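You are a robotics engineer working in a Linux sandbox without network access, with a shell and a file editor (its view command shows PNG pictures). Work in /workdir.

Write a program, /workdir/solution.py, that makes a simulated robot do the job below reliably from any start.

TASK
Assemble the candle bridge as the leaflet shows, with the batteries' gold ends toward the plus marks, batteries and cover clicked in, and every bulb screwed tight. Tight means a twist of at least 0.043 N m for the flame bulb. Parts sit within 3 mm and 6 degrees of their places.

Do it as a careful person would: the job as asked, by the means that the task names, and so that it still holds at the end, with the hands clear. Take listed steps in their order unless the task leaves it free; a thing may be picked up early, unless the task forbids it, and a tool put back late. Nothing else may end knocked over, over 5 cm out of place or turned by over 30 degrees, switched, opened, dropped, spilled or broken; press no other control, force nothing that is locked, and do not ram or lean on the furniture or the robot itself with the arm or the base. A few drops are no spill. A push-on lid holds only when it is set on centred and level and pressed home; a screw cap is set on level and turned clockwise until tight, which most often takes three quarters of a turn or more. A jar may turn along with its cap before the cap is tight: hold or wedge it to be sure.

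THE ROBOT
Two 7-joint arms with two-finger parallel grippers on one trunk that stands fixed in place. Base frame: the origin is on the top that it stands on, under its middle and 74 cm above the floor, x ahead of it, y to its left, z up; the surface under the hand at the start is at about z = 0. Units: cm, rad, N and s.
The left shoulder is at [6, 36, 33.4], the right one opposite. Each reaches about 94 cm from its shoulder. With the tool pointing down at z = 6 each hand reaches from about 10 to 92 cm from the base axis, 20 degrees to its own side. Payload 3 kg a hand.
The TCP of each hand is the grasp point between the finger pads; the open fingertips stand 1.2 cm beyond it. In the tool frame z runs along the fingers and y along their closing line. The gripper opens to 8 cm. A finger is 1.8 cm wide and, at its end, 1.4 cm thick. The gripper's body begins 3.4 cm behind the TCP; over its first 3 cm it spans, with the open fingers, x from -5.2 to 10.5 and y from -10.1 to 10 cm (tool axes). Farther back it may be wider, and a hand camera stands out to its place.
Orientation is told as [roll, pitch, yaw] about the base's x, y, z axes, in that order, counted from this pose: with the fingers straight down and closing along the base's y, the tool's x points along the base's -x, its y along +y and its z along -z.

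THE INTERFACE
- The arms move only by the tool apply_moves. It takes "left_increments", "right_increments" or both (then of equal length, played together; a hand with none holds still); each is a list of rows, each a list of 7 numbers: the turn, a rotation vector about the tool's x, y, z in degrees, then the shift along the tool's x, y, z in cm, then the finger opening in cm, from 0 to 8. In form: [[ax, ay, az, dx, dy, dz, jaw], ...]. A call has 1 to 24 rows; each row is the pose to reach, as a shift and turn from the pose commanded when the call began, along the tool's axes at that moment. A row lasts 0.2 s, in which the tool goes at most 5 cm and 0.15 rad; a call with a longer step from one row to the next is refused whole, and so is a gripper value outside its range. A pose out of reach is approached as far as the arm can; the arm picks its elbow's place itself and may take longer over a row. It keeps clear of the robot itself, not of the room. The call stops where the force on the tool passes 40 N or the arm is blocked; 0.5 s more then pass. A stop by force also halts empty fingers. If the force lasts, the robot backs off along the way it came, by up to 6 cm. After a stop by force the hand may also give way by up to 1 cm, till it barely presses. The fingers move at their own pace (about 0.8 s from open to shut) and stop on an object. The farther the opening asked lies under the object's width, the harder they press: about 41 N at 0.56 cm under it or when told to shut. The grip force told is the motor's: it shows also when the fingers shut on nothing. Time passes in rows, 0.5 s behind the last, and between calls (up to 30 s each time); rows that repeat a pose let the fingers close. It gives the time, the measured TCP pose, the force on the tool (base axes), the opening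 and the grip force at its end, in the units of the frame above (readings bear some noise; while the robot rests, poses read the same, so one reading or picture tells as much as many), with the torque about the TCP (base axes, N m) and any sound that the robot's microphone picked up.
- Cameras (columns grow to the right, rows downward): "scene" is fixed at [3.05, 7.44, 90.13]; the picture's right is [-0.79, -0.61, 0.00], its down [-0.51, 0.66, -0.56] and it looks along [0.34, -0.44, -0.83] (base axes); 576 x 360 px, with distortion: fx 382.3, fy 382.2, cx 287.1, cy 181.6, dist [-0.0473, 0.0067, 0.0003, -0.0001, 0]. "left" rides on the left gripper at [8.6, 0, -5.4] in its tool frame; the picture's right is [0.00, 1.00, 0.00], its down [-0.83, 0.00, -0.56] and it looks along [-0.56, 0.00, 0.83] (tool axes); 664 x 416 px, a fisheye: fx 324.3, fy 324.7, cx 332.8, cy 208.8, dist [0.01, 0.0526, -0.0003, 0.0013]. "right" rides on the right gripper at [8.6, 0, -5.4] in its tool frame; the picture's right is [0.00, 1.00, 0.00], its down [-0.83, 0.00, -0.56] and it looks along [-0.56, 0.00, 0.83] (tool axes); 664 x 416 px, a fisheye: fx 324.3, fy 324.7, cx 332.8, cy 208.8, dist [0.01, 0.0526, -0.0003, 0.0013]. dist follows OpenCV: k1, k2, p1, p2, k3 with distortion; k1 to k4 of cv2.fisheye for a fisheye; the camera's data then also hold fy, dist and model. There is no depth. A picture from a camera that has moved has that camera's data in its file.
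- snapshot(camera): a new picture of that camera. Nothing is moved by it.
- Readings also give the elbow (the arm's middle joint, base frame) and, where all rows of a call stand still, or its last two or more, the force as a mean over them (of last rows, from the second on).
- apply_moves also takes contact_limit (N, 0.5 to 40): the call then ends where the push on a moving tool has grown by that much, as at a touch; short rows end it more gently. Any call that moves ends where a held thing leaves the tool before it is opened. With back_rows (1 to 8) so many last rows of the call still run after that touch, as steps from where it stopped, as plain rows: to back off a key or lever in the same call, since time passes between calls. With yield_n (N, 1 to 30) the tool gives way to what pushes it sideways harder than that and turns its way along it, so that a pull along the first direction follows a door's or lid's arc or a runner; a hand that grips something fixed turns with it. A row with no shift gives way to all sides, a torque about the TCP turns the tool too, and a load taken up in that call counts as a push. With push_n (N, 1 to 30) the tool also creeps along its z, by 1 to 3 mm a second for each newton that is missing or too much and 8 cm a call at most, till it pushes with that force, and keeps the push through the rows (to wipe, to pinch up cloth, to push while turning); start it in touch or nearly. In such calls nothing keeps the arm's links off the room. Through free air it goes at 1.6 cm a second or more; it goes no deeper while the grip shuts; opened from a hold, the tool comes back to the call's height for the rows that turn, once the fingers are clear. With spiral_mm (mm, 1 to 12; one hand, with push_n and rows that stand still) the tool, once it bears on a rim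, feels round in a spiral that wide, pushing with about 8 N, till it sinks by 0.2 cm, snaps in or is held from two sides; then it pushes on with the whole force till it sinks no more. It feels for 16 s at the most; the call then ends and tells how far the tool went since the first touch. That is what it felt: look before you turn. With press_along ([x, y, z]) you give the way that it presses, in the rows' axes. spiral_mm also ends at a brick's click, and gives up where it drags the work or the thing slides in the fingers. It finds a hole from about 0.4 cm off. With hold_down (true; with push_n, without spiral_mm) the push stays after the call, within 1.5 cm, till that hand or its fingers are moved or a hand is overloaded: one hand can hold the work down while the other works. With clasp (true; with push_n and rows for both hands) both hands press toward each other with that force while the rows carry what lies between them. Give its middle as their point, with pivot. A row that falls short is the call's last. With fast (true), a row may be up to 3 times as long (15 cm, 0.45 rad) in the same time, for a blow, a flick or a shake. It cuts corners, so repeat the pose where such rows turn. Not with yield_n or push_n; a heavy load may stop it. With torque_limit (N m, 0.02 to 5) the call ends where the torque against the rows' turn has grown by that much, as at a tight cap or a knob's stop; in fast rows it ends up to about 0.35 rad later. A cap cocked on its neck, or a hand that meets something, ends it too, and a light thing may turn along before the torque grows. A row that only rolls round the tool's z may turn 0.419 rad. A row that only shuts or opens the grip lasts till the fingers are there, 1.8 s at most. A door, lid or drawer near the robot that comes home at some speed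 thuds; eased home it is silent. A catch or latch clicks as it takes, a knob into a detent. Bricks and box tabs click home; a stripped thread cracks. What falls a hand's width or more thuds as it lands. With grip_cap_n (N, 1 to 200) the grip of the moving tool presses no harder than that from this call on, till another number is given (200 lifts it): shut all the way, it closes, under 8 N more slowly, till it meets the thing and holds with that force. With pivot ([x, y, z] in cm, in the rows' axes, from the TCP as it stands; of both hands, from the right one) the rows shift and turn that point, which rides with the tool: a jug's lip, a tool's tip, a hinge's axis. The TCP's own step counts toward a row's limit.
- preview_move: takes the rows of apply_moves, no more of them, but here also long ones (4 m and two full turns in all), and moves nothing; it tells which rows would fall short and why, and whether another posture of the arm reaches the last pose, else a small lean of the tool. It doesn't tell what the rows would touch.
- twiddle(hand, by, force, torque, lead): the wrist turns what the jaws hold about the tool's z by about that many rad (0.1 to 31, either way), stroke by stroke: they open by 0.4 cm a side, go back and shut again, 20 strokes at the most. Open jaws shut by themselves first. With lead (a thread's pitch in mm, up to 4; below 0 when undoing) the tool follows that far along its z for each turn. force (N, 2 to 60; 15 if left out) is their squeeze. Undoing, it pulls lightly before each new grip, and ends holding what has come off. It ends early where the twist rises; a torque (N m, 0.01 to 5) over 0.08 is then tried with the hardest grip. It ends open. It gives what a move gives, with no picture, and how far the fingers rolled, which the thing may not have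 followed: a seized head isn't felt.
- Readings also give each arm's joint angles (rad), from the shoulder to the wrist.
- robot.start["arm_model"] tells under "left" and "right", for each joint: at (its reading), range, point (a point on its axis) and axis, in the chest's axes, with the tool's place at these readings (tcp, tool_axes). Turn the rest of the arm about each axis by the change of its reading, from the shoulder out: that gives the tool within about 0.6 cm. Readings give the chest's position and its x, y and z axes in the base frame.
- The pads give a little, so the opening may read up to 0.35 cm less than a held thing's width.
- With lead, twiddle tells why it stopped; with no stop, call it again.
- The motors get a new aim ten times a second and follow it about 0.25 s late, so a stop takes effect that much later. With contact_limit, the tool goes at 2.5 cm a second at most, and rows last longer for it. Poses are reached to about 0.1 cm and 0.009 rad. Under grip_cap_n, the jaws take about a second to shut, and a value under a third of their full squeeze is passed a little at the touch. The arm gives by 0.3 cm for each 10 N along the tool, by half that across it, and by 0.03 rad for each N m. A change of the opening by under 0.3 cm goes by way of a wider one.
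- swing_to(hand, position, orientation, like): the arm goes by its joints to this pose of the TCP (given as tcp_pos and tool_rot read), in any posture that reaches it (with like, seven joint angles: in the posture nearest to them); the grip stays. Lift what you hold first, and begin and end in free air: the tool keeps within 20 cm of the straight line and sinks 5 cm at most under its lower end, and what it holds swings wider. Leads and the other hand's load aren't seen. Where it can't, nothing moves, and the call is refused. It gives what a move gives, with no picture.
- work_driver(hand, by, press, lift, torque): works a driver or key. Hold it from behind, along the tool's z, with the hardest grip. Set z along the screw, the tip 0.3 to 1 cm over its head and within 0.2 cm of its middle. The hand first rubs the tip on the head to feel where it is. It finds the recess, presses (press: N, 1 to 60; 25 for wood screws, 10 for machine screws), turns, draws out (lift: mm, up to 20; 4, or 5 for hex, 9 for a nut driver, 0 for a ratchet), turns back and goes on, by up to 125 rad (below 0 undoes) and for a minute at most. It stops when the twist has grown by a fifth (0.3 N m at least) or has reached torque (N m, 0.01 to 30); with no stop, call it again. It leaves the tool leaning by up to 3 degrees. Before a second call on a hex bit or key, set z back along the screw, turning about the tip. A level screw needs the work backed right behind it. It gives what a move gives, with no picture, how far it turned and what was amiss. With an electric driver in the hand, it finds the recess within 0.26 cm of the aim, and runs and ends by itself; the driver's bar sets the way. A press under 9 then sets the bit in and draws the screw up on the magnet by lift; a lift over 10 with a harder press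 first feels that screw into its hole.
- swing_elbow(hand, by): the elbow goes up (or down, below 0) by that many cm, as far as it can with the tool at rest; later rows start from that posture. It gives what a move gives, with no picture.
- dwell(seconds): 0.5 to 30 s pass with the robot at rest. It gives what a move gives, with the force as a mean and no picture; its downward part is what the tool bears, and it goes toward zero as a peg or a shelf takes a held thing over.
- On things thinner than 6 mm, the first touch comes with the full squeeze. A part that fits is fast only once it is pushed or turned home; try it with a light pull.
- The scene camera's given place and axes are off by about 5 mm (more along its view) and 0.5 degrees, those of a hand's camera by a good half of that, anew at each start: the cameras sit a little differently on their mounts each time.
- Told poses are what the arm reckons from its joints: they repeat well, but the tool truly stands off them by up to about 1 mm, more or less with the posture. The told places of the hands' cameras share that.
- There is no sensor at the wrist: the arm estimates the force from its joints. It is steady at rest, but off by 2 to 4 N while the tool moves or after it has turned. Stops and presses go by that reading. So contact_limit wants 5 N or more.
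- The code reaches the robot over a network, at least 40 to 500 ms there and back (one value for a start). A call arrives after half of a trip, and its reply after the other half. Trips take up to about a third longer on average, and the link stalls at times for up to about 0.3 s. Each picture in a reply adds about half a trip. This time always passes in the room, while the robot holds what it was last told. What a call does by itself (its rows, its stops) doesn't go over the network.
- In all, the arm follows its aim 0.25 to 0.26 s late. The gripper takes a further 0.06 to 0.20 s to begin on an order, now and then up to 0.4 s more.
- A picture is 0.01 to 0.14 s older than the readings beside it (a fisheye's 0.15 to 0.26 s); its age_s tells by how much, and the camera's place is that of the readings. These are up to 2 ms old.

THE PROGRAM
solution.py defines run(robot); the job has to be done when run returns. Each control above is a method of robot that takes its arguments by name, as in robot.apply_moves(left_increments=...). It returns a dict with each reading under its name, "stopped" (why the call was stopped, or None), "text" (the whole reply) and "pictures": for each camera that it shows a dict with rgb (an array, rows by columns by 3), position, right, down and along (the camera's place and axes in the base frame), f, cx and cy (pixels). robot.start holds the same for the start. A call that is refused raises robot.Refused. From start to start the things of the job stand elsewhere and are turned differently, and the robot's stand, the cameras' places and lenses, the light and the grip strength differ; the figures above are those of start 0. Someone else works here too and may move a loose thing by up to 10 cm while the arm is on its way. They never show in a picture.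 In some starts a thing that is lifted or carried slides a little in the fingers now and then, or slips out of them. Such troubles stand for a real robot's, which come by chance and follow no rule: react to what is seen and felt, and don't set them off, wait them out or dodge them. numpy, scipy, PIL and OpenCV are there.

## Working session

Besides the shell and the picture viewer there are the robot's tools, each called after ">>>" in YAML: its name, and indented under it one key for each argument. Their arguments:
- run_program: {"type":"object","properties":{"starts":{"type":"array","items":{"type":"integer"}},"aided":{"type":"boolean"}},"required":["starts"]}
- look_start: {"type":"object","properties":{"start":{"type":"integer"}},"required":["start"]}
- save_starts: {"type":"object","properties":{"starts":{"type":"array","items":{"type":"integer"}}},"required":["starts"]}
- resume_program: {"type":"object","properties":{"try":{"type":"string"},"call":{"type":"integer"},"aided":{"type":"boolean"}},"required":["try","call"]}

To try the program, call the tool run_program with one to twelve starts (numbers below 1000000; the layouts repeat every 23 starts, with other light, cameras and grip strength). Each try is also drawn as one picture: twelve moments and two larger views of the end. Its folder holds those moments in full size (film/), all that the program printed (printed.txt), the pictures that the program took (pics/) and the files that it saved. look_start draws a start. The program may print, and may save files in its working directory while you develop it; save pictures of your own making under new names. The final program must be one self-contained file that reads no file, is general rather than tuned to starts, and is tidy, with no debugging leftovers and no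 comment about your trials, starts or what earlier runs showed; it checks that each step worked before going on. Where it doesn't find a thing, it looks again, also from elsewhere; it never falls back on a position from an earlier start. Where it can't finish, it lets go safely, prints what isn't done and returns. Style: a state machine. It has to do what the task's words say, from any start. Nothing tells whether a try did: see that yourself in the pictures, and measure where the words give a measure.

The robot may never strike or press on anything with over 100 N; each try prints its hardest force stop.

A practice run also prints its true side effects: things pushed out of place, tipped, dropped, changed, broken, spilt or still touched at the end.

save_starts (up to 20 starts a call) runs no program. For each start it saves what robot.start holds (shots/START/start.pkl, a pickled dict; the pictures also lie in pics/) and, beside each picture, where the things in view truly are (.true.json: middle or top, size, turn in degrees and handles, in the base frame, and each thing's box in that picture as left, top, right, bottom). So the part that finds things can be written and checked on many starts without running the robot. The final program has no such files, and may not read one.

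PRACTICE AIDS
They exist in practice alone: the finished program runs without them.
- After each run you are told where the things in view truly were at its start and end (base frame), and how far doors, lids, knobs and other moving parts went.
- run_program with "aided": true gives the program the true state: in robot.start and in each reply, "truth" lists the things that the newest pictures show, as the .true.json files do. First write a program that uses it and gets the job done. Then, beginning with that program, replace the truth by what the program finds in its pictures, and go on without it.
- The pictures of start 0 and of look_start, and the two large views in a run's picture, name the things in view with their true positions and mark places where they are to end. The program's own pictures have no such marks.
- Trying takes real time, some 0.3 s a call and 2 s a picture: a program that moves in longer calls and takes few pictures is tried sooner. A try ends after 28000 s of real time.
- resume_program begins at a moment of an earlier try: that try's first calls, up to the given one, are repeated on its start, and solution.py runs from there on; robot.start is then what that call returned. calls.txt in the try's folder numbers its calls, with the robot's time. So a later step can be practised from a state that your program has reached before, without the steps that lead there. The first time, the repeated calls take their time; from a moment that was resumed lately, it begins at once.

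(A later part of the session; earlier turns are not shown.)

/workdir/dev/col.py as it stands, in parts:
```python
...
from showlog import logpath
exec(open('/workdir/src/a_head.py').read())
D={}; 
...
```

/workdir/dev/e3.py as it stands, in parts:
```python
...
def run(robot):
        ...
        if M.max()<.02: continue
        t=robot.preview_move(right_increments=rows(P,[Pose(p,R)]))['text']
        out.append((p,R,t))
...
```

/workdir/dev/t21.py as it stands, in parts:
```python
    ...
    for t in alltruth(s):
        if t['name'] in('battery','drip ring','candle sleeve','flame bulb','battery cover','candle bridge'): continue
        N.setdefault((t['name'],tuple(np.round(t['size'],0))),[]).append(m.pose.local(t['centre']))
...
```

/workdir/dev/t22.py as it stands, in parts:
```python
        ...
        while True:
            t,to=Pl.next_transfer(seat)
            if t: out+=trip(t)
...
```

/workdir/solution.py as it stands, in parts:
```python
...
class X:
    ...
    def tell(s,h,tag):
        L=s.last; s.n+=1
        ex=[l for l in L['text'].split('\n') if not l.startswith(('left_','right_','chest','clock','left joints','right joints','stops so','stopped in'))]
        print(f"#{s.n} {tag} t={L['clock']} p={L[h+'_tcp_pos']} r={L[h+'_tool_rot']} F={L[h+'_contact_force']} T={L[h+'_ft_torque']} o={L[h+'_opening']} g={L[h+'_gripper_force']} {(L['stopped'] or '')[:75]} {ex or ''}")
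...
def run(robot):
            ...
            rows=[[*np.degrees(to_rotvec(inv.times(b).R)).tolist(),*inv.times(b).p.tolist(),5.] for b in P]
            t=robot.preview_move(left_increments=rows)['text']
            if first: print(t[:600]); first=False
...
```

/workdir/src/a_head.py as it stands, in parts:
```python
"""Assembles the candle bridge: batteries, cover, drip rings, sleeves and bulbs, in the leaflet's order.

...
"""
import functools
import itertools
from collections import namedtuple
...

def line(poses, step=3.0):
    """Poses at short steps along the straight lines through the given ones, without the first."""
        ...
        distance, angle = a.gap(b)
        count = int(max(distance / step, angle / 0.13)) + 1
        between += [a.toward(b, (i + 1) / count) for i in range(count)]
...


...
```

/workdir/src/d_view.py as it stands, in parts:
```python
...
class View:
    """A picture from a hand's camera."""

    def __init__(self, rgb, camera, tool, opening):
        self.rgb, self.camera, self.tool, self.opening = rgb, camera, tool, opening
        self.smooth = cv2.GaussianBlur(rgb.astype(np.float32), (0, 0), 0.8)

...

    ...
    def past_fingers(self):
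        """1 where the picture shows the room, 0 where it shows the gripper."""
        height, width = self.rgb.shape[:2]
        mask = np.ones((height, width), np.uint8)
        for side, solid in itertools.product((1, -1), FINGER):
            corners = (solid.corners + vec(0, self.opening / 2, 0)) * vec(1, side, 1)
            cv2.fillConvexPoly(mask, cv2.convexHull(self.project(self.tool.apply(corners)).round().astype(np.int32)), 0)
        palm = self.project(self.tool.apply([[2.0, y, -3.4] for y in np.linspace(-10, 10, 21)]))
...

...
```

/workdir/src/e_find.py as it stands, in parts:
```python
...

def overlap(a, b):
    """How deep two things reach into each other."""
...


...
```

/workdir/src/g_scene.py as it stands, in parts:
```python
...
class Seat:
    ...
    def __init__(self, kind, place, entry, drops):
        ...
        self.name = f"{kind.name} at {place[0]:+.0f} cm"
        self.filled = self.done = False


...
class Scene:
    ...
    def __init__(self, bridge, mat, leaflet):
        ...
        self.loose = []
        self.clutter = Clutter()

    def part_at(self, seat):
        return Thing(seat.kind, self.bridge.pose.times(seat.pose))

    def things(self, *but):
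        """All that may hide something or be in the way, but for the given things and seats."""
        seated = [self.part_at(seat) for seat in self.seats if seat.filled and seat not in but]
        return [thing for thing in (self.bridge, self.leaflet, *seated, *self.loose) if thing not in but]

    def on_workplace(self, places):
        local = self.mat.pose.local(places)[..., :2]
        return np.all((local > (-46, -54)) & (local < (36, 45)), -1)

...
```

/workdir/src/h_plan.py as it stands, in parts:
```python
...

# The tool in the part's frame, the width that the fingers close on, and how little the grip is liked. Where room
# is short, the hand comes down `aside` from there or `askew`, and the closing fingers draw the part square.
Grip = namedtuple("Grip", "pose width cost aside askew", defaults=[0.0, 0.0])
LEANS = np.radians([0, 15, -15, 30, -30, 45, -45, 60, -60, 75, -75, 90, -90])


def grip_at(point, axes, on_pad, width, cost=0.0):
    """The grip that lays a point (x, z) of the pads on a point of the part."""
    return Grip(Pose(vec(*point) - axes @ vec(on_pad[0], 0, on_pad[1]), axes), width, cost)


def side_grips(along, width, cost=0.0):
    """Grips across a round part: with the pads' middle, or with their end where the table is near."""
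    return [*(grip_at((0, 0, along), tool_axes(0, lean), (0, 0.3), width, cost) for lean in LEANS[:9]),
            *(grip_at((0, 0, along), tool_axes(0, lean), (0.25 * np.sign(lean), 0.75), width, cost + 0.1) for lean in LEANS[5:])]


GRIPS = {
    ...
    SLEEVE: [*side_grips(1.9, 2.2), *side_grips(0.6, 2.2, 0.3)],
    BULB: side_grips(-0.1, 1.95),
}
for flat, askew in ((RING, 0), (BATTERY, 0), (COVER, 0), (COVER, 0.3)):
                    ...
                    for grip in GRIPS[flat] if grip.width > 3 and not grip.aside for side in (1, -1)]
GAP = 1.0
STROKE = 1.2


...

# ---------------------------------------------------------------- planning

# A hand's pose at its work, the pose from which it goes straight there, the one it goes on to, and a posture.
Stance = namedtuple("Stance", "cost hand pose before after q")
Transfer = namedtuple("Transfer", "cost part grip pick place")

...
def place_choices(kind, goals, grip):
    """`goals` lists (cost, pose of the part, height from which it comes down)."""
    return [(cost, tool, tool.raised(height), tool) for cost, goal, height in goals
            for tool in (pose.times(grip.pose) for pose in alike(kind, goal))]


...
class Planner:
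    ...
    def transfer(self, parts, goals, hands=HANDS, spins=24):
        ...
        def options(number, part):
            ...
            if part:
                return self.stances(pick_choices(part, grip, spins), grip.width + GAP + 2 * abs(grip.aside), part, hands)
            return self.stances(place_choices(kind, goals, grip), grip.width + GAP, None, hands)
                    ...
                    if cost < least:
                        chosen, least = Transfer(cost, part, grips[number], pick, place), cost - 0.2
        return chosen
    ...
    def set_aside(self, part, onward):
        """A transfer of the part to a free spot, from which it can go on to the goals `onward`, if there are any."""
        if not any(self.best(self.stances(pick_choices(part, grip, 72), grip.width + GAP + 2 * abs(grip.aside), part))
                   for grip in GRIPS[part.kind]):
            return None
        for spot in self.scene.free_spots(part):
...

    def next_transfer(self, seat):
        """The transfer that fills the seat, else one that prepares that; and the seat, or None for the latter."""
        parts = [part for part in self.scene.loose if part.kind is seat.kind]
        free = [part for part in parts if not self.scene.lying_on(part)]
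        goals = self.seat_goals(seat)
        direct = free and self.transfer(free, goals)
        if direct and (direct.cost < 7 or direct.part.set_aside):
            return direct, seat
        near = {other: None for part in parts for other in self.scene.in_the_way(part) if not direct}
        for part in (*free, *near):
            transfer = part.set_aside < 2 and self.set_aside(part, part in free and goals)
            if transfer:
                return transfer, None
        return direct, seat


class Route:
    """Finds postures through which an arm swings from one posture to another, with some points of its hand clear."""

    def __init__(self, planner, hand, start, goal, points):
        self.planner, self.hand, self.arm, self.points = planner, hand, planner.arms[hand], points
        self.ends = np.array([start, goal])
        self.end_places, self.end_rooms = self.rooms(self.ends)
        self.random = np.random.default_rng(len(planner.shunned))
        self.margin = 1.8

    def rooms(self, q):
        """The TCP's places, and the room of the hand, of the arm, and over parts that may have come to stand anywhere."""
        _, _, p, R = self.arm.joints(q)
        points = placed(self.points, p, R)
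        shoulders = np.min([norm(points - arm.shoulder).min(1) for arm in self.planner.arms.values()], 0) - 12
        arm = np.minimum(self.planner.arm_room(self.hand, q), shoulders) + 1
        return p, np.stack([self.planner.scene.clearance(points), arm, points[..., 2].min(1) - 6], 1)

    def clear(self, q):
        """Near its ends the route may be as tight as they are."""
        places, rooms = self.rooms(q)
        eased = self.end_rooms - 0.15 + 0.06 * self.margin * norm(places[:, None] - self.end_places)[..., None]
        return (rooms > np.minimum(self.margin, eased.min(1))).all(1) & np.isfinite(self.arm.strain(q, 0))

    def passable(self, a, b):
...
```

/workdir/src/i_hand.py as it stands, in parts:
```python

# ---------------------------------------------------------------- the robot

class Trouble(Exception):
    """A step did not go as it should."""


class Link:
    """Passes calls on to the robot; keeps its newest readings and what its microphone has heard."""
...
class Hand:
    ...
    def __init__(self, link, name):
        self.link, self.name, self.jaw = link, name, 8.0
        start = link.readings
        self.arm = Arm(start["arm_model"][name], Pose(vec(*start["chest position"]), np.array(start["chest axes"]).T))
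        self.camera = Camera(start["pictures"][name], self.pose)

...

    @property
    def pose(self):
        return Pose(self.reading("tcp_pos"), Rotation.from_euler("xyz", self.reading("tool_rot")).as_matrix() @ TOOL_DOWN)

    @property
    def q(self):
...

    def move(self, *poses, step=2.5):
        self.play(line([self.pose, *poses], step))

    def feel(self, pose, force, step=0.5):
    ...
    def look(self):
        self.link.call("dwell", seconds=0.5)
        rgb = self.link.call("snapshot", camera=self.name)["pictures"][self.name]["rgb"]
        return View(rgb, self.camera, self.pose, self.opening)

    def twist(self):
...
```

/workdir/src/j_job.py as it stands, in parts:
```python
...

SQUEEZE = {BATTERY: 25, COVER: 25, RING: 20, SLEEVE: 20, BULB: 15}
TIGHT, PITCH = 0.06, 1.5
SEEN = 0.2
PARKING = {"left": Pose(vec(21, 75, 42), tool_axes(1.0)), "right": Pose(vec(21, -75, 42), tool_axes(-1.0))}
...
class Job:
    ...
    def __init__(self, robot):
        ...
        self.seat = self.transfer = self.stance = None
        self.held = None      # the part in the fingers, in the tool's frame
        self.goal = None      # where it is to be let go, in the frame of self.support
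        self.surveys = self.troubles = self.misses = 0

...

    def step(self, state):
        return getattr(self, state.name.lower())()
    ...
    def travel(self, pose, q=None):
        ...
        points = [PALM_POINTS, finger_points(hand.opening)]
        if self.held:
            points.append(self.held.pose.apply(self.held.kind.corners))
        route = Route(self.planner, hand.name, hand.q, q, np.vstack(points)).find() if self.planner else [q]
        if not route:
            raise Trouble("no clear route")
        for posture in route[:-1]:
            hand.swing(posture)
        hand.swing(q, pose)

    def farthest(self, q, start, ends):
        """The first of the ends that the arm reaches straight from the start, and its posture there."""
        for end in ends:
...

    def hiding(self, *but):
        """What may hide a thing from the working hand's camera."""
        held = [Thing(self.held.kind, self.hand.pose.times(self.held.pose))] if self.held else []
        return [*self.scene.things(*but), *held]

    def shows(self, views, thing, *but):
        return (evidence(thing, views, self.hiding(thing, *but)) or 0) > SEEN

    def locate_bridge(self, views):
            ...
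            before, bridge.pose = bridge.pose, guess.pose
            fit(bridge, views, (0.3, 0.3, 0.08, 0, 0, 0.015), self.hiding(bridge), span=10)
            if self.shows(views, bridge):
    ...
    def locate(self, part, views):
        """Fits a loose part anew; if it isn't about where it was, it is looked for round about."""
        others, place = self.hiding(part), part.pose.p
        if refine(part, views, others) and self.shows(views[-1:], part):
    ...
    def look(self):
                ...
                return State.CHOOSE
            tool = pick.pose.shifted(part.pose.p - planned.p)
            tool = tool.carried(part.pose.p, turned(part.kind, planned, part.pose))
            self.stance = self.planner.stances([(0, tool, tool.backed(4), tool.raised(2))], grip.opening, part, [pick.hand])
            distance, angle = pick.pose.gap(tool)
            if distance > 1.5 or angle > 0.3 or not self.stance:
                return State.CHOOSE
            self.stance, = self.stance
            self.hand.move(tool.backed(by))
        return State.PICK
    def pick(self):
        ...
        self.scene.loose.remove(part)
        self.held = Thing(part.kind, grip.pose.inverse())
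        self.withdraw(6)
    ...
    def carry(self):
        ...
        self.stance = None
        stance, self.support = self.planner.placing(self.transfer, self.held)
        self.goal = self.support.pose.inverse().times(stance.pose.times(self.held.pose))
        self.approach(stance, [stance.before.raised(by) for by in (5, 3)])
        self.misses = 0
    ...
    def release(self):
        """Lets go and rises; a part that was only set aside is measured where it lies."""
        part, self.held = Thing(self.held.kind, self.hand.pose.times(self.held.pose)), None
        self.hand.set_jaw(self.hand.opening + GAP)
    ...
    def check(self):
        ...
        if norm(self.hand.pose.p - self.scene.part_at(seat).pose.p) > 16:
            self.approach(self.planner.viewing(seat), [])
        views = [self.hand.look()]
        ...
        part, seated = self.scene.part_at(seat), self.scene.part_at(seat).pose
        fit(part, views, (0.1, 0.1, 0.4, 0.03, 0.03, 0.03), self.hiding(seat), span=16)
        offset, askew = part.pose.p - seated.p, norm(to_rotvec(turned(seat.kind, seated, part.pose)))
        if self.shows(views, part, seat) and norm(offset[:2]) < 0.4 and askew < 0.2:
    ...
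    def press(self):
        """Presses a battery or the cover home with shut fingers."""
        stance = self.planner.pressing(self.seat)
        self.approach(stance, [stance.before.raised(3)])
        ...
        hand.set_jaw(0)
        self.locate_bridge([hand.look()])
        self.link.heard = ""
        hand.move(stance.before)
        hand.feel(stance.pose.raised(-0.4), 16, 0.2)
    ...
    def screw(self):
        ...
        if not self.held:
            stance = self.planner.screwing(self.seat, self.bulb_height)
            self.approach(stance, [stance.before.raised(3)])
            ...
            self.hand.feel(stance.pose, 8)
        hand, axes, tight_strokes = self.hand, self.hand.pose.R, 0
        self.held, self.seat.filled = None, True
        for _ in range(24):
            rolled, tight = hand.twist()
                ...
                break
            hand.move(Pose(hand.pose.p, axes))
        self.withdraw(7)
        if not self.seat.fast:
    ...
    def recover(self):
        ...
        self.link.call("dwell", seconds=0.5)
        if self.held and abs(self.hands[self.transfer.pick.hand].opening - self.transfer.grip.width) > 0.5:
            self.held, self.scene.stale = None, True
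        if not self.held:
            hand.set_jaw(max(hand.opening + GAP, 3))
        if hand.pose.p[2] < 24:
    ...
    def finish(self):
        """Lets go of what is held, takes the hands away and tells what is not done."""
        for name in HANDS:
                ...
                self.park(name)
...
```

```bash
cd /workdir && python3 - <<'E'
import sys; sys.path.insert(0,'dev')
from ed import *
sub('a_head.py',("import functools\n","import contextlib\nimport enum\nimport functools\n"),
 ("def line(poses, step=3.0):","def line(poses, step=3.0, swivel=0.13):"),("angle / 0.13))","angle / swivel))"))
sub('d_view.py',('''    """A picture from a hand's camera."""

    def __init__(self, rgb, camera, tool, opening):
        self.rgb, self.camera, self.tool, self.opening = rgb, camera, tool, opening
''','''    """A picture from a hand's camera; `held` is the part in its fingers, in the tool's frame."""

    def __init__(self, rgb, camera, tool, opening, held=None):
        self.rgb, self.camera, self.tool, self.opening, self.held = rgb, camera, tool, opening, held
'''),('''        """1 where the picture shows the room, 0 where it shows the gripper."""''','''        """1 where the picture shows the room, 0 where it shows the gripper or what that holds."""'''),
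('''        for side, solid in itertools.product((1, -1), FINGER):
            corners = (solid.corners + vec(0, self.opening / 2, 0)) * vec(1, side, 1)
''','''        bodies = [(solid.corners + vec(0, self.opening / 2, 0)) * vec(1, side, 1) for solid in FINGER for side in (1, -1)]
        for corners in bodies + ([self.held.pose.apply(self.held.kind.corners)] if self.held else []):
'''))
sub('e_find.py',('''def overlap(a, b):''','''def motion(kind, old, new):
    """The rigid motion from one pose of a part to another, without any spin of a round part about its axis."""
    R = new.R @ old.R.T
    if kind.is_round:
        a, b = old.R[:, 2], new.R[:, 2]
        R = from_rotvec(unit(cross(a, b)) * np.arccos(np.clip(a @ b, -1, 1)))
    return Pose(new.p - R @ old.p, R)


def overlap(a, b):'''))
sub('g_scene.py',("self.filled = self.done = False","self.filled = self.fast = self.done = False"),
("        self.clutter = Clutter()\n",'''        self.clutter = Clutter()
        self.stale = True

    def take_stock(self, views, held):
        """Finds the loose parts that are still needed, besides the one that is held, and the clutter."""
        self.loose = []
        for kind in (COVER, SLEEVE, BATTERY, BULB, RING):
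            count = sum(seat.kind is kind and not seat.filled for seat in self.seats) - bool(held and held.kind is kind)
            if count:
                self.loose += find(kind, count, views, self.things(), self.on_workplace, 0.12)
        self.clutter.update(views, self.things())
        self.stale = False
'''))
sub('h_plan.py',('''# The tool in the part's frame, the width that the fingers close on, and how little the grip is liked. Where room
# is short, the hand comes down `aside` from there or `askew`, and the closing fingers draw the part square.
Grip = namedtuple("Grip", "pose width cost aside askew", defaults=[0.0, 0.0])
LEANS = np.radians([0, 15, -15, 30, -30, 45, -45, 60, -60, 75, -75, 90, -90])
''','''LEANS = np.radians([0, 15, -15, 30, -30, 45, -45, 60, -60, 75, -75, 90, -90])
YAWS = np.radians(np.arange(0, 360, 15))
GAP = 1.0      # by so much the fingers stand wider than a part that they come to or leave
STROKE = 1.2   # rad by which the wrist turns a bulb at a time


class Grip(namedtuple("Grip", "pose width cost aside askew", defaults=[0.0, 0.0])):
    """The tool in the part's frame, the width that the fingers close on, and how little the grip is liked. Where
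    room is short, the hand comes down `aside` from there or `askew`, and the closing fingers draw the part square."""

    @property
    def opening(self):
        return self.width + GAP + 2 * abs(self.aside)
'''),("GAP = 1.0\nSTROKE = 1.2\n",""),
("    BULB: side_grips(-0.1, 1.95),\n","    BULB: [grip_at((0, 0, -0.1), TOOL_DOWN, (0, 0.3), 1.95), *side_grips(-0.1, 1.95, 1.5)[1:]],\n"),
('"cost part grip pick place")','"cost part grip pick place goals seat", defaults=[None])'),
("pick_choices(part, grip, spins), grip.width + GAP + 2 * abs(grip.aside), part","pick_choices(part, grip, spins), grip.opening, part"),
("Transfer(cost, part, grips[number], pick, place)","Transfer(cost, part, grips[number], pick, place, goals)"),
('''        if not any(self.best(self.stances(pick_choices(part, grip, 72), grip.width + GAP + 2 * abs(grip.aside), part))
                   for grip in GRIPS[part.kind]):
''','''        if not any(self.best(self.stances(pick_choices(part, grip, 72), grip.opening, part)) for grip in GRIPS[part.kind]):
'''),
('''    return [(cost, tool, tool.raised(height), tool) for cost, goal, height in goals
''','''    stroke = STROKE * (grip.pose is GRIPS[BULB][0].pose)
    return [(cost, tool, tool.raised(height), tool.rolled(stroke)) for cost, goal, height in goals
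'''))
between('h_plan.py','    def next_transfer(self, seat):','class Route:','''    def next_transfer(self, seat):
        """The transfer that fills the seat, else one that prepares that, else None."""
        parts = [part for part in self.scene.loose if part.kind is seat.kind]
        free = [part for part in parts if not self.scene.lying_on(part)]
        goals = self.seat_goals(seat)
        direct = free and self.transfer(free, goals)
        if not (direct and (direct.cost < 7 or direct.part.set_aside)):
            near = {other: None for part in parts for other in self.scene.in_the_way(part) if not direct}
            for part in (*free, *near):
                transfer = part.set_aside < 2 and self.set_aside(part, part in free and goals)
                if transfer:
                    return transfer
        return direct and direct._replace(seat=seat)

    def placing(self, transfer, held):
        """The stance in which a held part is let go as planned, or else at a free spot; what it is laid on;
        and its pose there."""
        grip = transfer.grip
        distance, angle = grip.pose.gap(held.pose.inverse())
        if distance > 0.3 or angle > 0.06:
            grip = grip._replace(pose=held.pose.inverse())
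        planned = (self.seat_goals(transfer.seat), self.scene.bridge) if transfer.seat else (transfer.goals, self.scene.mat)
        spots = ((spot_goals(held.kind, spot), self.scene.mat) for spot in self.scene.free_spots(transfer.part))
        for goals, support in (planned, *spots):
            stance = self.best(self.stances(place_choices(held.kind, goals, grip), grip.width + GAP, None, [transfer.pick.hand]))
            if stance:
                return stance, support, support.pose.inverse().times(stance.pose.times(grip.pose.inverse()))
        raise Trouble(f"no place for the {held.kind.name}")

    def over(self, seat, height, leans, opening, lead_in, stroke=0.0):
        """The best stance with the lowest edge of the fingertips so high over the middle of a seated part."""
        point = self.scene.part_at(seat).pose.raised(height).p
        yaws = heading(self.scene.bridge.pose.R[:, 0]) + YAWS
        tools = [grip_at(point, tool_axes(yaw, lean), (0.9 * np.sign(lean), 1.2), 0).pose for yaw in yaws for lean in leans]
        stance = self.best(self.stances([(0, tool, tool.raised(lead_in), tool.rolled(stroke)) for tool in tools], opening, seat))
        if not stance:
            self.shunned.clear()
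            raise Trouble(f"no hand gets to the {seat.name}")
        return stance


''')
sub('h_plan.py',('''# ---------------------------------------------------------------- planning
''','''# ---------------------------------------------------------------- planning
'''))
sub('i_hand.py',('''# ---------------------------------------------------------------- the robot

class Trouble(Exception):
    """A step did not go as it should."""

''','''# ---------------------------------------------------------------- the robot

SQUEEZE = {BATTERY: 25, COVER: 25, RING: 20, SLEEVE: 20, BULB: 15}   # N
TIGHT = 0.06   # N m, with a margin over the twist that is asked for
PITCH = 1.5    # mm, of the bulbs' thread

'''),("        self.link, self.name, self.jaw = link, name, 8.0\n","        self.link, self.name, self.jaw = link, name, 8.0\n        self.held = None   # the part in the fingers, in the tool's frame\n"),
("self.pose, self.opening)\n","self.pose, self.opening, self.held)\n"),
('''    def move(self, *poses, step=2.5):
        self.play(line([self.pose, *poses], step))
''','''    def move(self, pose, swivel=0.13):
        self.play(line([self.pose, pose], 2.5, swivel))
'''))
sub('h_plan.py',('''# A hand's pose at its work,''','''class Trouble(Exception):
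    """A step did not go as it should, or can't be done."""


# A hand's pose at its work,'''))
sub('j_job.py',('''SQUEEZE = {BATTERY: 25, COVER: 25, RING: 20, SLEEVE: 20, BULB: 15}
TIGHT, PITCH = 0.06, 1.5
''',''),
('''        self.held = None      # the part in the fingers, in the tool's frame
        self.goal = None      # where it is to be let go, in the frame of self.support
''','''        self.support = self.goal = None   # what the held part is to be laid on, and its pose in that thing's frame
        self.bulb_height = 0.0
'''),
('''    def step(self, state):''','''    @property
    def held(self):
        return self.transfer and self.hands[self.transfer.pick.hand].held

    def step(self, state):'''),
('''        if self.held:
            points.append(self.held.pose.apply(self.held.kind.corners))''','''        if hand.held:
            points.append(hand.held.pose.apply(hand.held.kind.corners))'''),
('''    def hiding(self, *but):
        """What may hide a thing from the working hand's camera."""
        held = [Thing(self.held.kind, self.hand.pose.times(self.held.pose))] if self.held else []
        return [*self.scene.things(*but), *held]

''',''),("self.hiding(thing, *but)","self.scene.things(thing, *but)"),("self.hiding(bridge)","self.scene.things(bridge)"),("self.hiding(part)","self.scene.things(part)"),("self.hiding(seat)","self.scene.things(seat)"),
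('''            tool = pick.pose.shifted(part.pose.p - planned.p)
            tool = tool.carried(part.pose.p, turned(part.kind, planned, part.pose))
            self.stance = self.planner.stances([(0, tool, tool.backed(4), tool.raised(2))], grip.opening, part, [pick.hand])
            distance, angle = pick.pose.gap(tool)
            if distance > 1.5 or angle > 0.3 or not self.stance:
                return State.CHOOSE
            self.stance, = self.stance
''','''            tool = motion(part.kind, planned, part.pose).times(pick.pose)
            distance, angle = pick.pose.gap(tool)
            if distance > 1.5 or angle > 0.3 or not self.planner.stances([(0, tool, tool, tool)], grip.opening, part, [pick.hand]):
                return State.CHOOSE
            self.stance = pick._replace(pose=tool)
'''),
("        self.held = Thing(part.kind, grip.pose.inverse())","        hand.held = Thing(part.kind, grip.pose.inverse())"),
('''        stance, self.support = self.planner.placing(self.transfer, self.held)
        self.goal = self.support.pose.inverse().times(stance.pose.times(self.held.pose))
''','''        stance, self.support, self.goal = self.planner.placing(self.transfer, self.held)
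'''),
("part, self.held = Thing(self.held.kind, self.hand.pose.times(self.held.pose)), None","part, self.hand.held = Thing(self.held.kind, self.hand.pose.times(self.held.pose)), None"),
("self.planner.viewing(seat), [])","self.planner.over(seat, max(8, seat.entry + 2), LEANS[:7], 6, 0), [])"),
("norm(to_rotvec(turned(seat.kind, seated, part.pose)))","norm(to_rotvec(motion(seat.kind, seated, part.pose).R))"),
("stance = self.planner.pressing(self.seat)","top = (self.seat.kind.corners @ self.seat.pose.R[2]).max()\n        stance = self.planner.over(self.seat, top, LEANS[:5], 0, 2.5)"),
('''        self.locate_bridge([hand.look()])
        self.link.heard = ""
''','''        self.link.heard = ""
'''),
("stance = self.planner.screwing(self.seat, self.bulb_height)","stance = self.planner.over(self.seat, self.bulb_height - 1.0, [0], 3.2, 4.2, STROKE)"),
('''        hand, axes, tight_strokes = self.hand, self.hand.pose.R, 0
        self.held, self.seat.filled = None, True
''','''        hand, pose, tight_strokes = self.hand, self.hand.pose, 0
        hand.held, self.seat.filled = None, True
'''),
("            hand.move(Pose(hand.pose.p, axes))\n","            pose = pose.raised(-0.1 * PITCH * rolled / (2 * np.pi))\n            hand.move(pose, swivel=0.4)\n"),
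('''        if self.held and abs(self.hands[self.transfer.pick.hand].opening - self.transfer.grip.width) > 0.5:
            self.held, self.scene.stale = None, True
        if not self.held:
''','''        if hand.held and abs(hand.opening - self.transfer.grip.width) > 0.5:
            hand.held, self.scene.stale = None, True
        if not hand.held:
'''),
('''        for name in HANDS:
            with contextlib.suppress(Trouble):
                self.park(name)
''','''        if self.held:
            with contextlib.suppress(Trouble):
                self.approach(self.transfer.pick, [])
                self.hand.feel(self.transfer.pick.pose, 6)
                self.hand.held = None
                self.hand.set_jaw(self.transfer.grip.opening)
                self.withdraw(8)
        for name in HANDS:
            with contextlib.suppress(Trouble):
                self.park(name)
'''))
E
sed -i 's/t,to=Pl.next_transfer(seat)/t=Pl.next_transfer(seat); to=t and t.seat/' dev/t22.py
cat > dev/dbg.py <<'E'


# ==== dev hook ====
import pickle,time,traceback
class D: n=0; truth=[]; f=open('dbg.txt','w',buffering=1); looks=[]; state=''; job=None; pics=0; t0=time.process_time()
def say(*a): print(*a,file=D.f)
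def r2(v,n=2): return np.round(np.asarray(v,float),n).tolist()
_call=Link.call
def call(s,control,**a):
    D.n+=1
    try: r=_call(s,control,**a)
    except Trouble as e: say(f' #{D.n} {control} REFUSED',e,{k:v for k,v in a.items() if 'incr' not in k}); raise
    h=a.get('hand') or a.get('camera') or ('left' if 'left_increments' in a else 'right' if 'right_increments' in a else D.job.hand.name)
    if control=='snapshot': D.truth=r.get('truth') or []; D.pics+=1; say(f' #{D.n} snap {len(D.looks)}',[l for l in r['text'].split('\n') if 'heard' in l] or '')
    else:
        ex=[l[:110] for l in r['text'].split('\n') if not l.startswith(('left_','right_','chest','clock','left joints','right joints','stops so','stopped in','strokes'))]
        if control!='dwell' or ex: say(f" #{D.n} {control[:5]}{'*'*('contact_limit' in a)} {h[0]} t={r['clock']:.0f} p={r[h+'_tcp_pos']} r={r2(r[h+'_tool_rot'])} F={r[h+'_contact_force']} o={r[h+'_opening']} g={r[h+'_gripper_force']}",ex or '')
    return r
Link.call=call
_look=Hand.look
def look(s):
    v=_look(s); J=D.job
    D.looks.append(dict(n=D.n,state=D.state,hand=s.name,tool=tuple(v.tool),opening=v.opening,truth=D.truth,mount=tuple(s.camera.mount),held=s.held and (s.held.kind.name,tuple(s.held.pose)),seat=J.seat and J.scene.seats.index(J.seat),world=world_of(J)))
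    return v
Hand.look=look
def world_of(J):
    S=J.scene
    return S and dict(bridge=tuple(S.bridge.pose),mat=tuple(S.mat.pose),leaflet=tuple(S.leaflet.pose),loose=[(p.kind.name,tuple(p.pose),p.set_aside) for p in S.loose],seats=[(x.filled,x.fast,x.done) for x in S.seats])
TN={'battery':'battery','cover':'battery cover','drip ring':'drip ring','sleeve':'candle sleeve','bulb':'flame bulb','bridge':'candle bridge'}
def err(kind,pose):
    p=pose.raised(7.4).p if kind is BRIDGE else pose.p
    T=[t for t in D.truth if t['name']==TN[kind.name]]
    if not T: return ''
    t=min(T,key=lambda t:norm(vec(*t['centre'])-p)); return f"err={r2(p-t['centre'])} tilt={t['tilt']}"+(f" yaw={np.degrees(heading(pose.R[:,0])):.1f}/{t['yaw']}" if kind is BRIDGE else '')
_shows=Job.shows
def shows(s,views,thing,*but):
    e=evidence(thing,views,s.scene.things(thing,*but)) or 0
    say(f'   {thing.kind.name} ev={e:.2f} p={r2(thing.pose.p)} ax={r2(thing.axis)}',err(thing.kind,thing.pose),('off='+str(r2(thing.pose.p-s.scene.part_at(but[0]).pose.p))) if but else ''); return _shows(s,views,thing,*but)
Job.shows=shows
_held=Job.locate_held
def held(s,view):
    _held(s,view); g=s.transfer.grip.pose.inverse(); v=View(view.rgb,view.camera,Pose(np.zeros(3),np.eye(3)),view.opening)
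    say(f'   held d={r2(s.held.pose.p-g.p)} rot={r2(to_rotvec(s.held.pose.R@g.R.T))} ev={evidence(s.held,[v],[]) or 0:.2f}',err(s.held.kind,view.tool.times(s.held.pose)))
Job.locate_held=held
_step=Job.step
def step(s,state):
    D.job=s; D.state=state.name; say(f"{state.name} {s.seat.name if s.seat else ''} cpu={time.process_time()-D.t0:.0f}")
    if state.name=='CHOOSE':
        S=s.scene; pickle.dump(dict(world=world_of(s),cams={h:(vars(x.camera)|dict(told=tuple(x.camera.told),mount=tuple(x.camera.mount))) for h,x in s.hands.items()},cov=S.clutter.covered,start={k:v for k,v in s.link.robot.start.items() if k!='pictures'},jaw={h:x.jaw for h,x in s.hands.items()},hand=s.hand.name,middle=s.middle),open(f'ck{D.n}.pkl','wb'))
    try: r=_step(s,state)
    except Trouble as e: say('  TROUBLE',e); raise
    except Exception: say(traceback.format_exc()); raise
    finally: pickle.dump(D.looks,open('looks.pkl','wb'))
    if state.name=='CHOOSE' and r.name=='LOOK':
        t=s.transfer; say(f"   {t.pick.hand} cost={t.cost:.1f} {t.part.kind.name} at {r2(t.part.pose.p,1)} grip={[g is t.grip for g in GRIPS[t.part.kind]].index(True)} {'seat' if t.seat else 'ASIDE'}")
    if state.name=='CHOOSE' and D.stop and s.seat and s.scene.seats.index(s.seat)>=D.stop: return State.FINISH
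    return r
Job.step=step
D.stop=0
E
cat > dev/mk.sh <<'E'
#!/bin/bash
cd /workdir; cat src/a_head.py src/b_kin.py src/c_shapes.py src/c2_hand.py src/[d-z]_*.py > solution.py
if [ "$1" != final ]; then cat dev/dbg.py >> solution.py; [ -n "$1" ] && echo "$1" >> solution.py; fi; python3 -m py_compile solution.py && wc -l solution.py
E
dev/mk.sh "D.stop=4"; cat /tmp/p1.txt /tmp/p2.txt | cut -c1-230
```

```text
1868 solution.py
0 24s 8s [ 3 29  3  1]  |bat r r3.2(15/0) |cov r2.3(0/0) |dri r2.8(0/0P) r l r l |sle l r r2.6(30/60) l2.6(30/60) r3.3(15/75) |bul r2.3(29/30) r r r r
1 9s 4s [ 3 25  8]  |bat r r |cov r3.2(0/0p) |dri l r l r l |sle l l l r l2.1(45/45) |bul l l l l l
2 12s 6s [ 2 21 10  2  0  0  0  1]  |bat r l |cov l |dri l l r l r |sle r l r r2.2(45/45) l2.6(30/59) |bul r l r l r
3 15s 7s [ 2 24  9  1]  |bat l r2.0(0/0) |cov r4.7(0/0~p) |dri r l r r r3.4(29/30~) |sle l l l r l2.7(30/59) |bul l r l l l
4 17s 7s [ 4 31  6  1]  |bat l3.0(15/0) [bat r6.1(45/45p)] r |cov r3.4(0/0) |dri l l l2.2(15/15) [sle r0.9(14/14)] r2.5(30/30) [sle r0.7(14/14)] r |sle l l r l l |bul l l l l l
5 25s 11s [ 3 21  7  2  1]  |bat r2.9(0/0P) r4.2(15/0P) |cov NONE |dri l r l r r4.0(30/30~) |sle l r l r r2.7(15/15p) |bul l r r r r3.7(59/59)
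6 55s 40s [ 2 18  7  6  1]  |bat r3.8(15/0P) l2.4(15/0) |cov r5.5(0/0pP) |dri!route1 r2.8(14/14P) l l l l3.3(0/0p) |sle!route0 r2.2(14/14) l l r r |bul r2.1(14/14) l l l r
12 26s 18s [ 3 23  5  1  1  1]  |bat r2.2(15/0P) r4.5(15/0P) |cov r4.2(0/0P) |dri l l l l3.0(30/30)!route0!route1 r3.0(30/30) |sle l l l l l |bul l l l r r3.6(59/59)
13 18s 10s [ 3 23 10  4]  |bat l [bat l1.9(0/0)] l |cov r6.1(17/0~) |dri r l r l3.5(29/30~) [sle r1.2(1/15)] r |sle l l r r l2.2(30/60) |bul l l r l r
14 12s 4s [ 3 27  6]  |bat [bat r1.0(15/15)] r NONE |cov l2.4(0/0) |dri l l l l r |sle l r r l2.4(30/59) r2.8(30/59) |bul l l r l r
15 20s 6s [ 6 23  7  1  1]  |bat l r |cov l |dri r r r r l2.3(30/29) |sle l l l l [sle r2.4(30/30)] r2.7(30/59) |bul l r r l r
16 33s 15s [ 3 25  8  0  1]  |bat l r3.3(13/30) |cov r3.6(0/0P) |dri r2.5(0/0P) l l!route0 r3.5(29/29) [sle l0.3(14/14)] l |sle l l l l l |bul l r r2.0(30/29) r r2.3(29/29)
17 18s 11s [ 3 22 10  1  2]  |bat r [bat r4.4(55/45)] l |cov r6.1(0/0~p) |dri r r l l l |sle r l l l r2.4(28/59) |bul l r r r l
18 29s 16s [ 4 19 13  2]  |bat r r3.0(0/0P) |cov r3.3(0/0P) |dri r r2.1(14/15) r2.1(15/15) r3.2(15/15p) [sle l0.0(0/0)] r |sle r r r r r2.7(45/45) |bul r r r r r
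19 14s 5s [ 4 27  7]  |bat r r |cov l |dri r r l l [dri l5.2(0/0~)] l |sle l l r r r |bul r l r l l
```

>>> run_program:
  starts: [20,2]
  aided: true

```text
start 20: the program ran to its end; ended at 254 s after 188 calls; force stops 0; side effects: none; picture: runs/018_start20/film.png
truly, at the start (base frame, cm): candle bridge middle [33.3, -0.1, 7.4], turned -95.0 degrees; drip ring middle [22.1, 38.8, 0.6], turned -163.0 degrees; candle sleeve middle [20.0, 40.8, 2.9], turned 65.0 degrees; drip ring middle [21.3, 17.0, 0.6], turned 3.0 degrees; candle sleeve middle [25.8, 40.0, 2.9], turned 0.0 degrees; drip ring middle [46.8, -1.6, 0.6], turned 148.0 degrees; candle sleeve middle [17.3, 2.6, 2.9], turned -104.0 degrees; drip ring middle [32.2, 35.7, 0.6], turned -150.0 degrees; candle sleeve middle [15.8, 8.8, 2.9], turned 81.0 degrees; drip ring middle [43.8, 32.3, 0.6], turned -14.0 degrees; candle sleeve middle [22.6, 9.2, 2.9], turned 5.0 degrees; flame bulb middle [9.8, -13.0, 2.6], turned 119.0 degrees; flame bulb middle [57.1, -21.6, 2.6], turned -135.0 degrees; flame bulb middle [23.3, -30.0, 2.6], turned -172.0 degrees; flame bulb middle [12.5, -19.9, 2.6], turned -150.0 degrees; flame bulb middle [19.9, -9.7, 2.6], turned -39.0 degrees
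truly, at the end (base frame, cm): candle bridge middle [33.3, -0.1, 7.4], turned -95.0 degrees; drip ring middle [22.1, 38.8, 0.6], turned -163.0 degrees; candle sleeve middle [20.0, 40.8, 2.9], turned 65.0 degrees; drip ring middle [21.3, 17.0, 0.6], turned 3.0 degrees; candle sleeve middle [25.8, 40.0, 2.9], turned 0.0 degrees; drip ring middle [46.8, -1.6, 0.6], turned 148.0 degrees; candle sleeve middle [17.3, 2.6, 2.9], turned -104.0 degrees; drip ring middle [32.2, 35.7, 0.6], turned -150.0 degrees; candle sleeve middle [15.8, 8.8, 2.9], turned 81.0 degrees; drip ring middle [43.8, 32.3, 0.6], turned -14.0 degrees; candle sleeve middle [22.6, 9.2, 2.9], turned 5.0 degrees; flame bulb middle [9.8, -13.0, 2.6], turned 119.0 degrees; flame bulb middle [57.1, -21.6, 2.6], turned -135.0 degrees; flame bulb middle [23.3, -30.0, 2.6], turned -172.0 degrees; flame bulb middle [12.5, -19.9, 2.6], turned -150.0 degrees; flame bulb middle [19.9, -9.7, 2.6], turned -39.0 degrees
done: battery at -3 cm
done: battery at +3 cm
look: swing_to was refused: it found no way there; nothing moved
look: swing_to was refused: it found no way there; nothing moved
look: swing_to was refused: it found no way there; nothing moved
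look: swing_to was refused: it found no way there; nothing moved
carry: swing_to was refused: it found no way there; nothing moved
carry: swing_to was refused: it found no way there; nothing moved
recover: a pose is out of reach
recover: a pose is out of reach
recover: a pose is out of reach
recover: a pose is out of reach
recover: a pose is out of reach
recover: a pose is out of reach
recover: a pose is out of reach
recover: a pose is out of reach
recover: a pose is out of reach
recover: a pose is out of reach
recover: a pose is out of reach
recover: a pose is out of reach
recover: a pose is out of reach
recover: a pose is out of reach
recover: a pose is out of reach
recover: a pose is out of reach
recover: a pose is out of reach
recover: a pose is out of reach
recover: a pose is out of reach
recover: a pose is out of reach
recover: a pose is out of reach
recover: a pose is out of reach
recover: a pose is out of reach
recover: a pose is out of reach
not done: cover at +0 cm, drip ring at -12 cm, drip ring at +12 cm, drip ring at -6 cm, drip ring at +6 cm, drip ring at +0 cm, sleeve at -12 cm, sleeve at +12 cm, sleeve at -6 cm, sleeve at +6 cm, sleeve at +0 cm, bulb at -12 cm, bulb at +12 cm, bulb at -6 cm, bulb at +6 cm, bulb at +0 cm

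start 2: the program ran to its end; ended at 723 s after 442 calls; force stops 1, the hardest at 40 N; side effects: none; picture: runs/018_start2/film.png
truly, at the start (base frame, cm): candle bridge middle [32.3, 1.2, 7.4], turned -87.0 degrees; drip ring middle [22.6, 35.4, 0.6], turned -24.0 degrees; candle sleeve middle [62.5, 41.3, 1.0], turned 169.0 degrees; drip ring middle [61.2, 28.4, 0.6], turned -60.0 degrees; candle sleeve middle [53.8, 30.9, 2.9], turned -34.0 degrees; drip ring middle [61.4, 35.5, 0.6], turned -104.0 degrees; candle sleeve middle [30.4, 28.4, 2.9], turned -73.0 degrees; drip ring middle [46.8, 35.9, 0.6], turned -12.0 degrees; candle sleeve middle [49.9, 18.9, 2.9], turned -170.0 degrees; flame bulb middle [15.8, 2.4, 2.6], turned -84.0 degrees; flame bulb middle [18.8, -10.1, 2.6], turned 31.0 degrees; flame bulb middle [58.6, -23.4, 2.6], turned -112.0 degrees; flame bulb middle [45.5, -10.9, 2.6], turned -75.0 degrees; battery middle [56.7, -29.6, 1.3], turned -155.0 degrees; battery middle [49.7, 1.5, 1.3], turned -65.0 degrees; battery cover middle [28.0, -36.7, 1.6], turned -25.0 degrees
truly, at the end (base frame, cm): candle bridge middle [24.0, 4.0, 7.4], turned -73.0 degrees; drip ring middle [22.6, 35.4, 0.6], turned -24.0 degrees; candle sleeve middle [62.5, 41.3, 1.0], turned 169.0 degrees; drip ring middle [12.6, 12.2, 0.6], turned -34.0 degrees; candle sleeve middle [15.2, 7.1, 1.0], turned 17.0 degrees; drip ring middle [61.2, 28.4, 0.6], turned -60.0 degrees; candle sleeve middle [53.8, 30.9, 2.9], turned -34.0 degrees; drip ring middle [61.4, 35.5, 0.6], turned -104.0 degrees; candle sleeve middle [30.4, 28.4, 2.9], turned -73.0 degrees; drip ring middle [46.8, 35.9, 0.6], turned -12.0 degrees; candle sleeve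 middle [49.9, 18.9, 2.9], turned -170.0 degrees; flame bulb middle [15.8, 2.4, 2.6], turned -84.0 degrees; flame bulb middle [13.0, -14.6, 2.6], turned 114.0 degrees; flame bulb middle [18.8, -10.1, 2.6], turned 31.0 degrees; flame bulb middle [58.6, -23.4, 2.6], turned -112.0 degrees; flame bulb middle [45.5, -10.9, 2.6], turned -75.0 degrees
done: battery at -3 cm
done: battery at +3 cm
look: swing_to was refused: it found no way there; nothing moved
look: swing_to was refused: it found no way there; nothing moved
look: swing_to was refused: it found no way there; nothing moved
look: swing_to was refused: it found no way there; nothing moved
look: swing_to was refused: it found no way there; nothing moved
look: swing_to was refused: it found no way there; nothing moved
look: swing_to was refused: it found no way there; nothing moved
look: swing_to was refused: it found no way there; nothing moved
align: the bridge is not to be seen at its place
align: the bridge is not to be seen at its place
align: the bridge is not to be seen at its place
align: the bridge is not to be seen at its place
carry: stopped (right hand): the force on the tool passed its limit at 40 N (the readings are from after the stop); the commanded pose is now the measured one
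align: the bridge is not to be seen at its place
align: the bridge is not to be seen at its place
check: the bridge is not to be seen at its place
not done: cover at +0 cm, drip ring at -12 cm, drip ring at +12 cm, drip ring at -6 cm, drip ring at +6 cm, drip ring at +0 cm, sleeve at -12 cm, sleeve at +12 cm, sleeve at -6 cm, sleeve at +6 cm, sleeve at +0 cm, bulb at -12 cm, bulb at +12 cm, bulb at -6 cm, bulb at +6 cm, bulb at +0 cm
```

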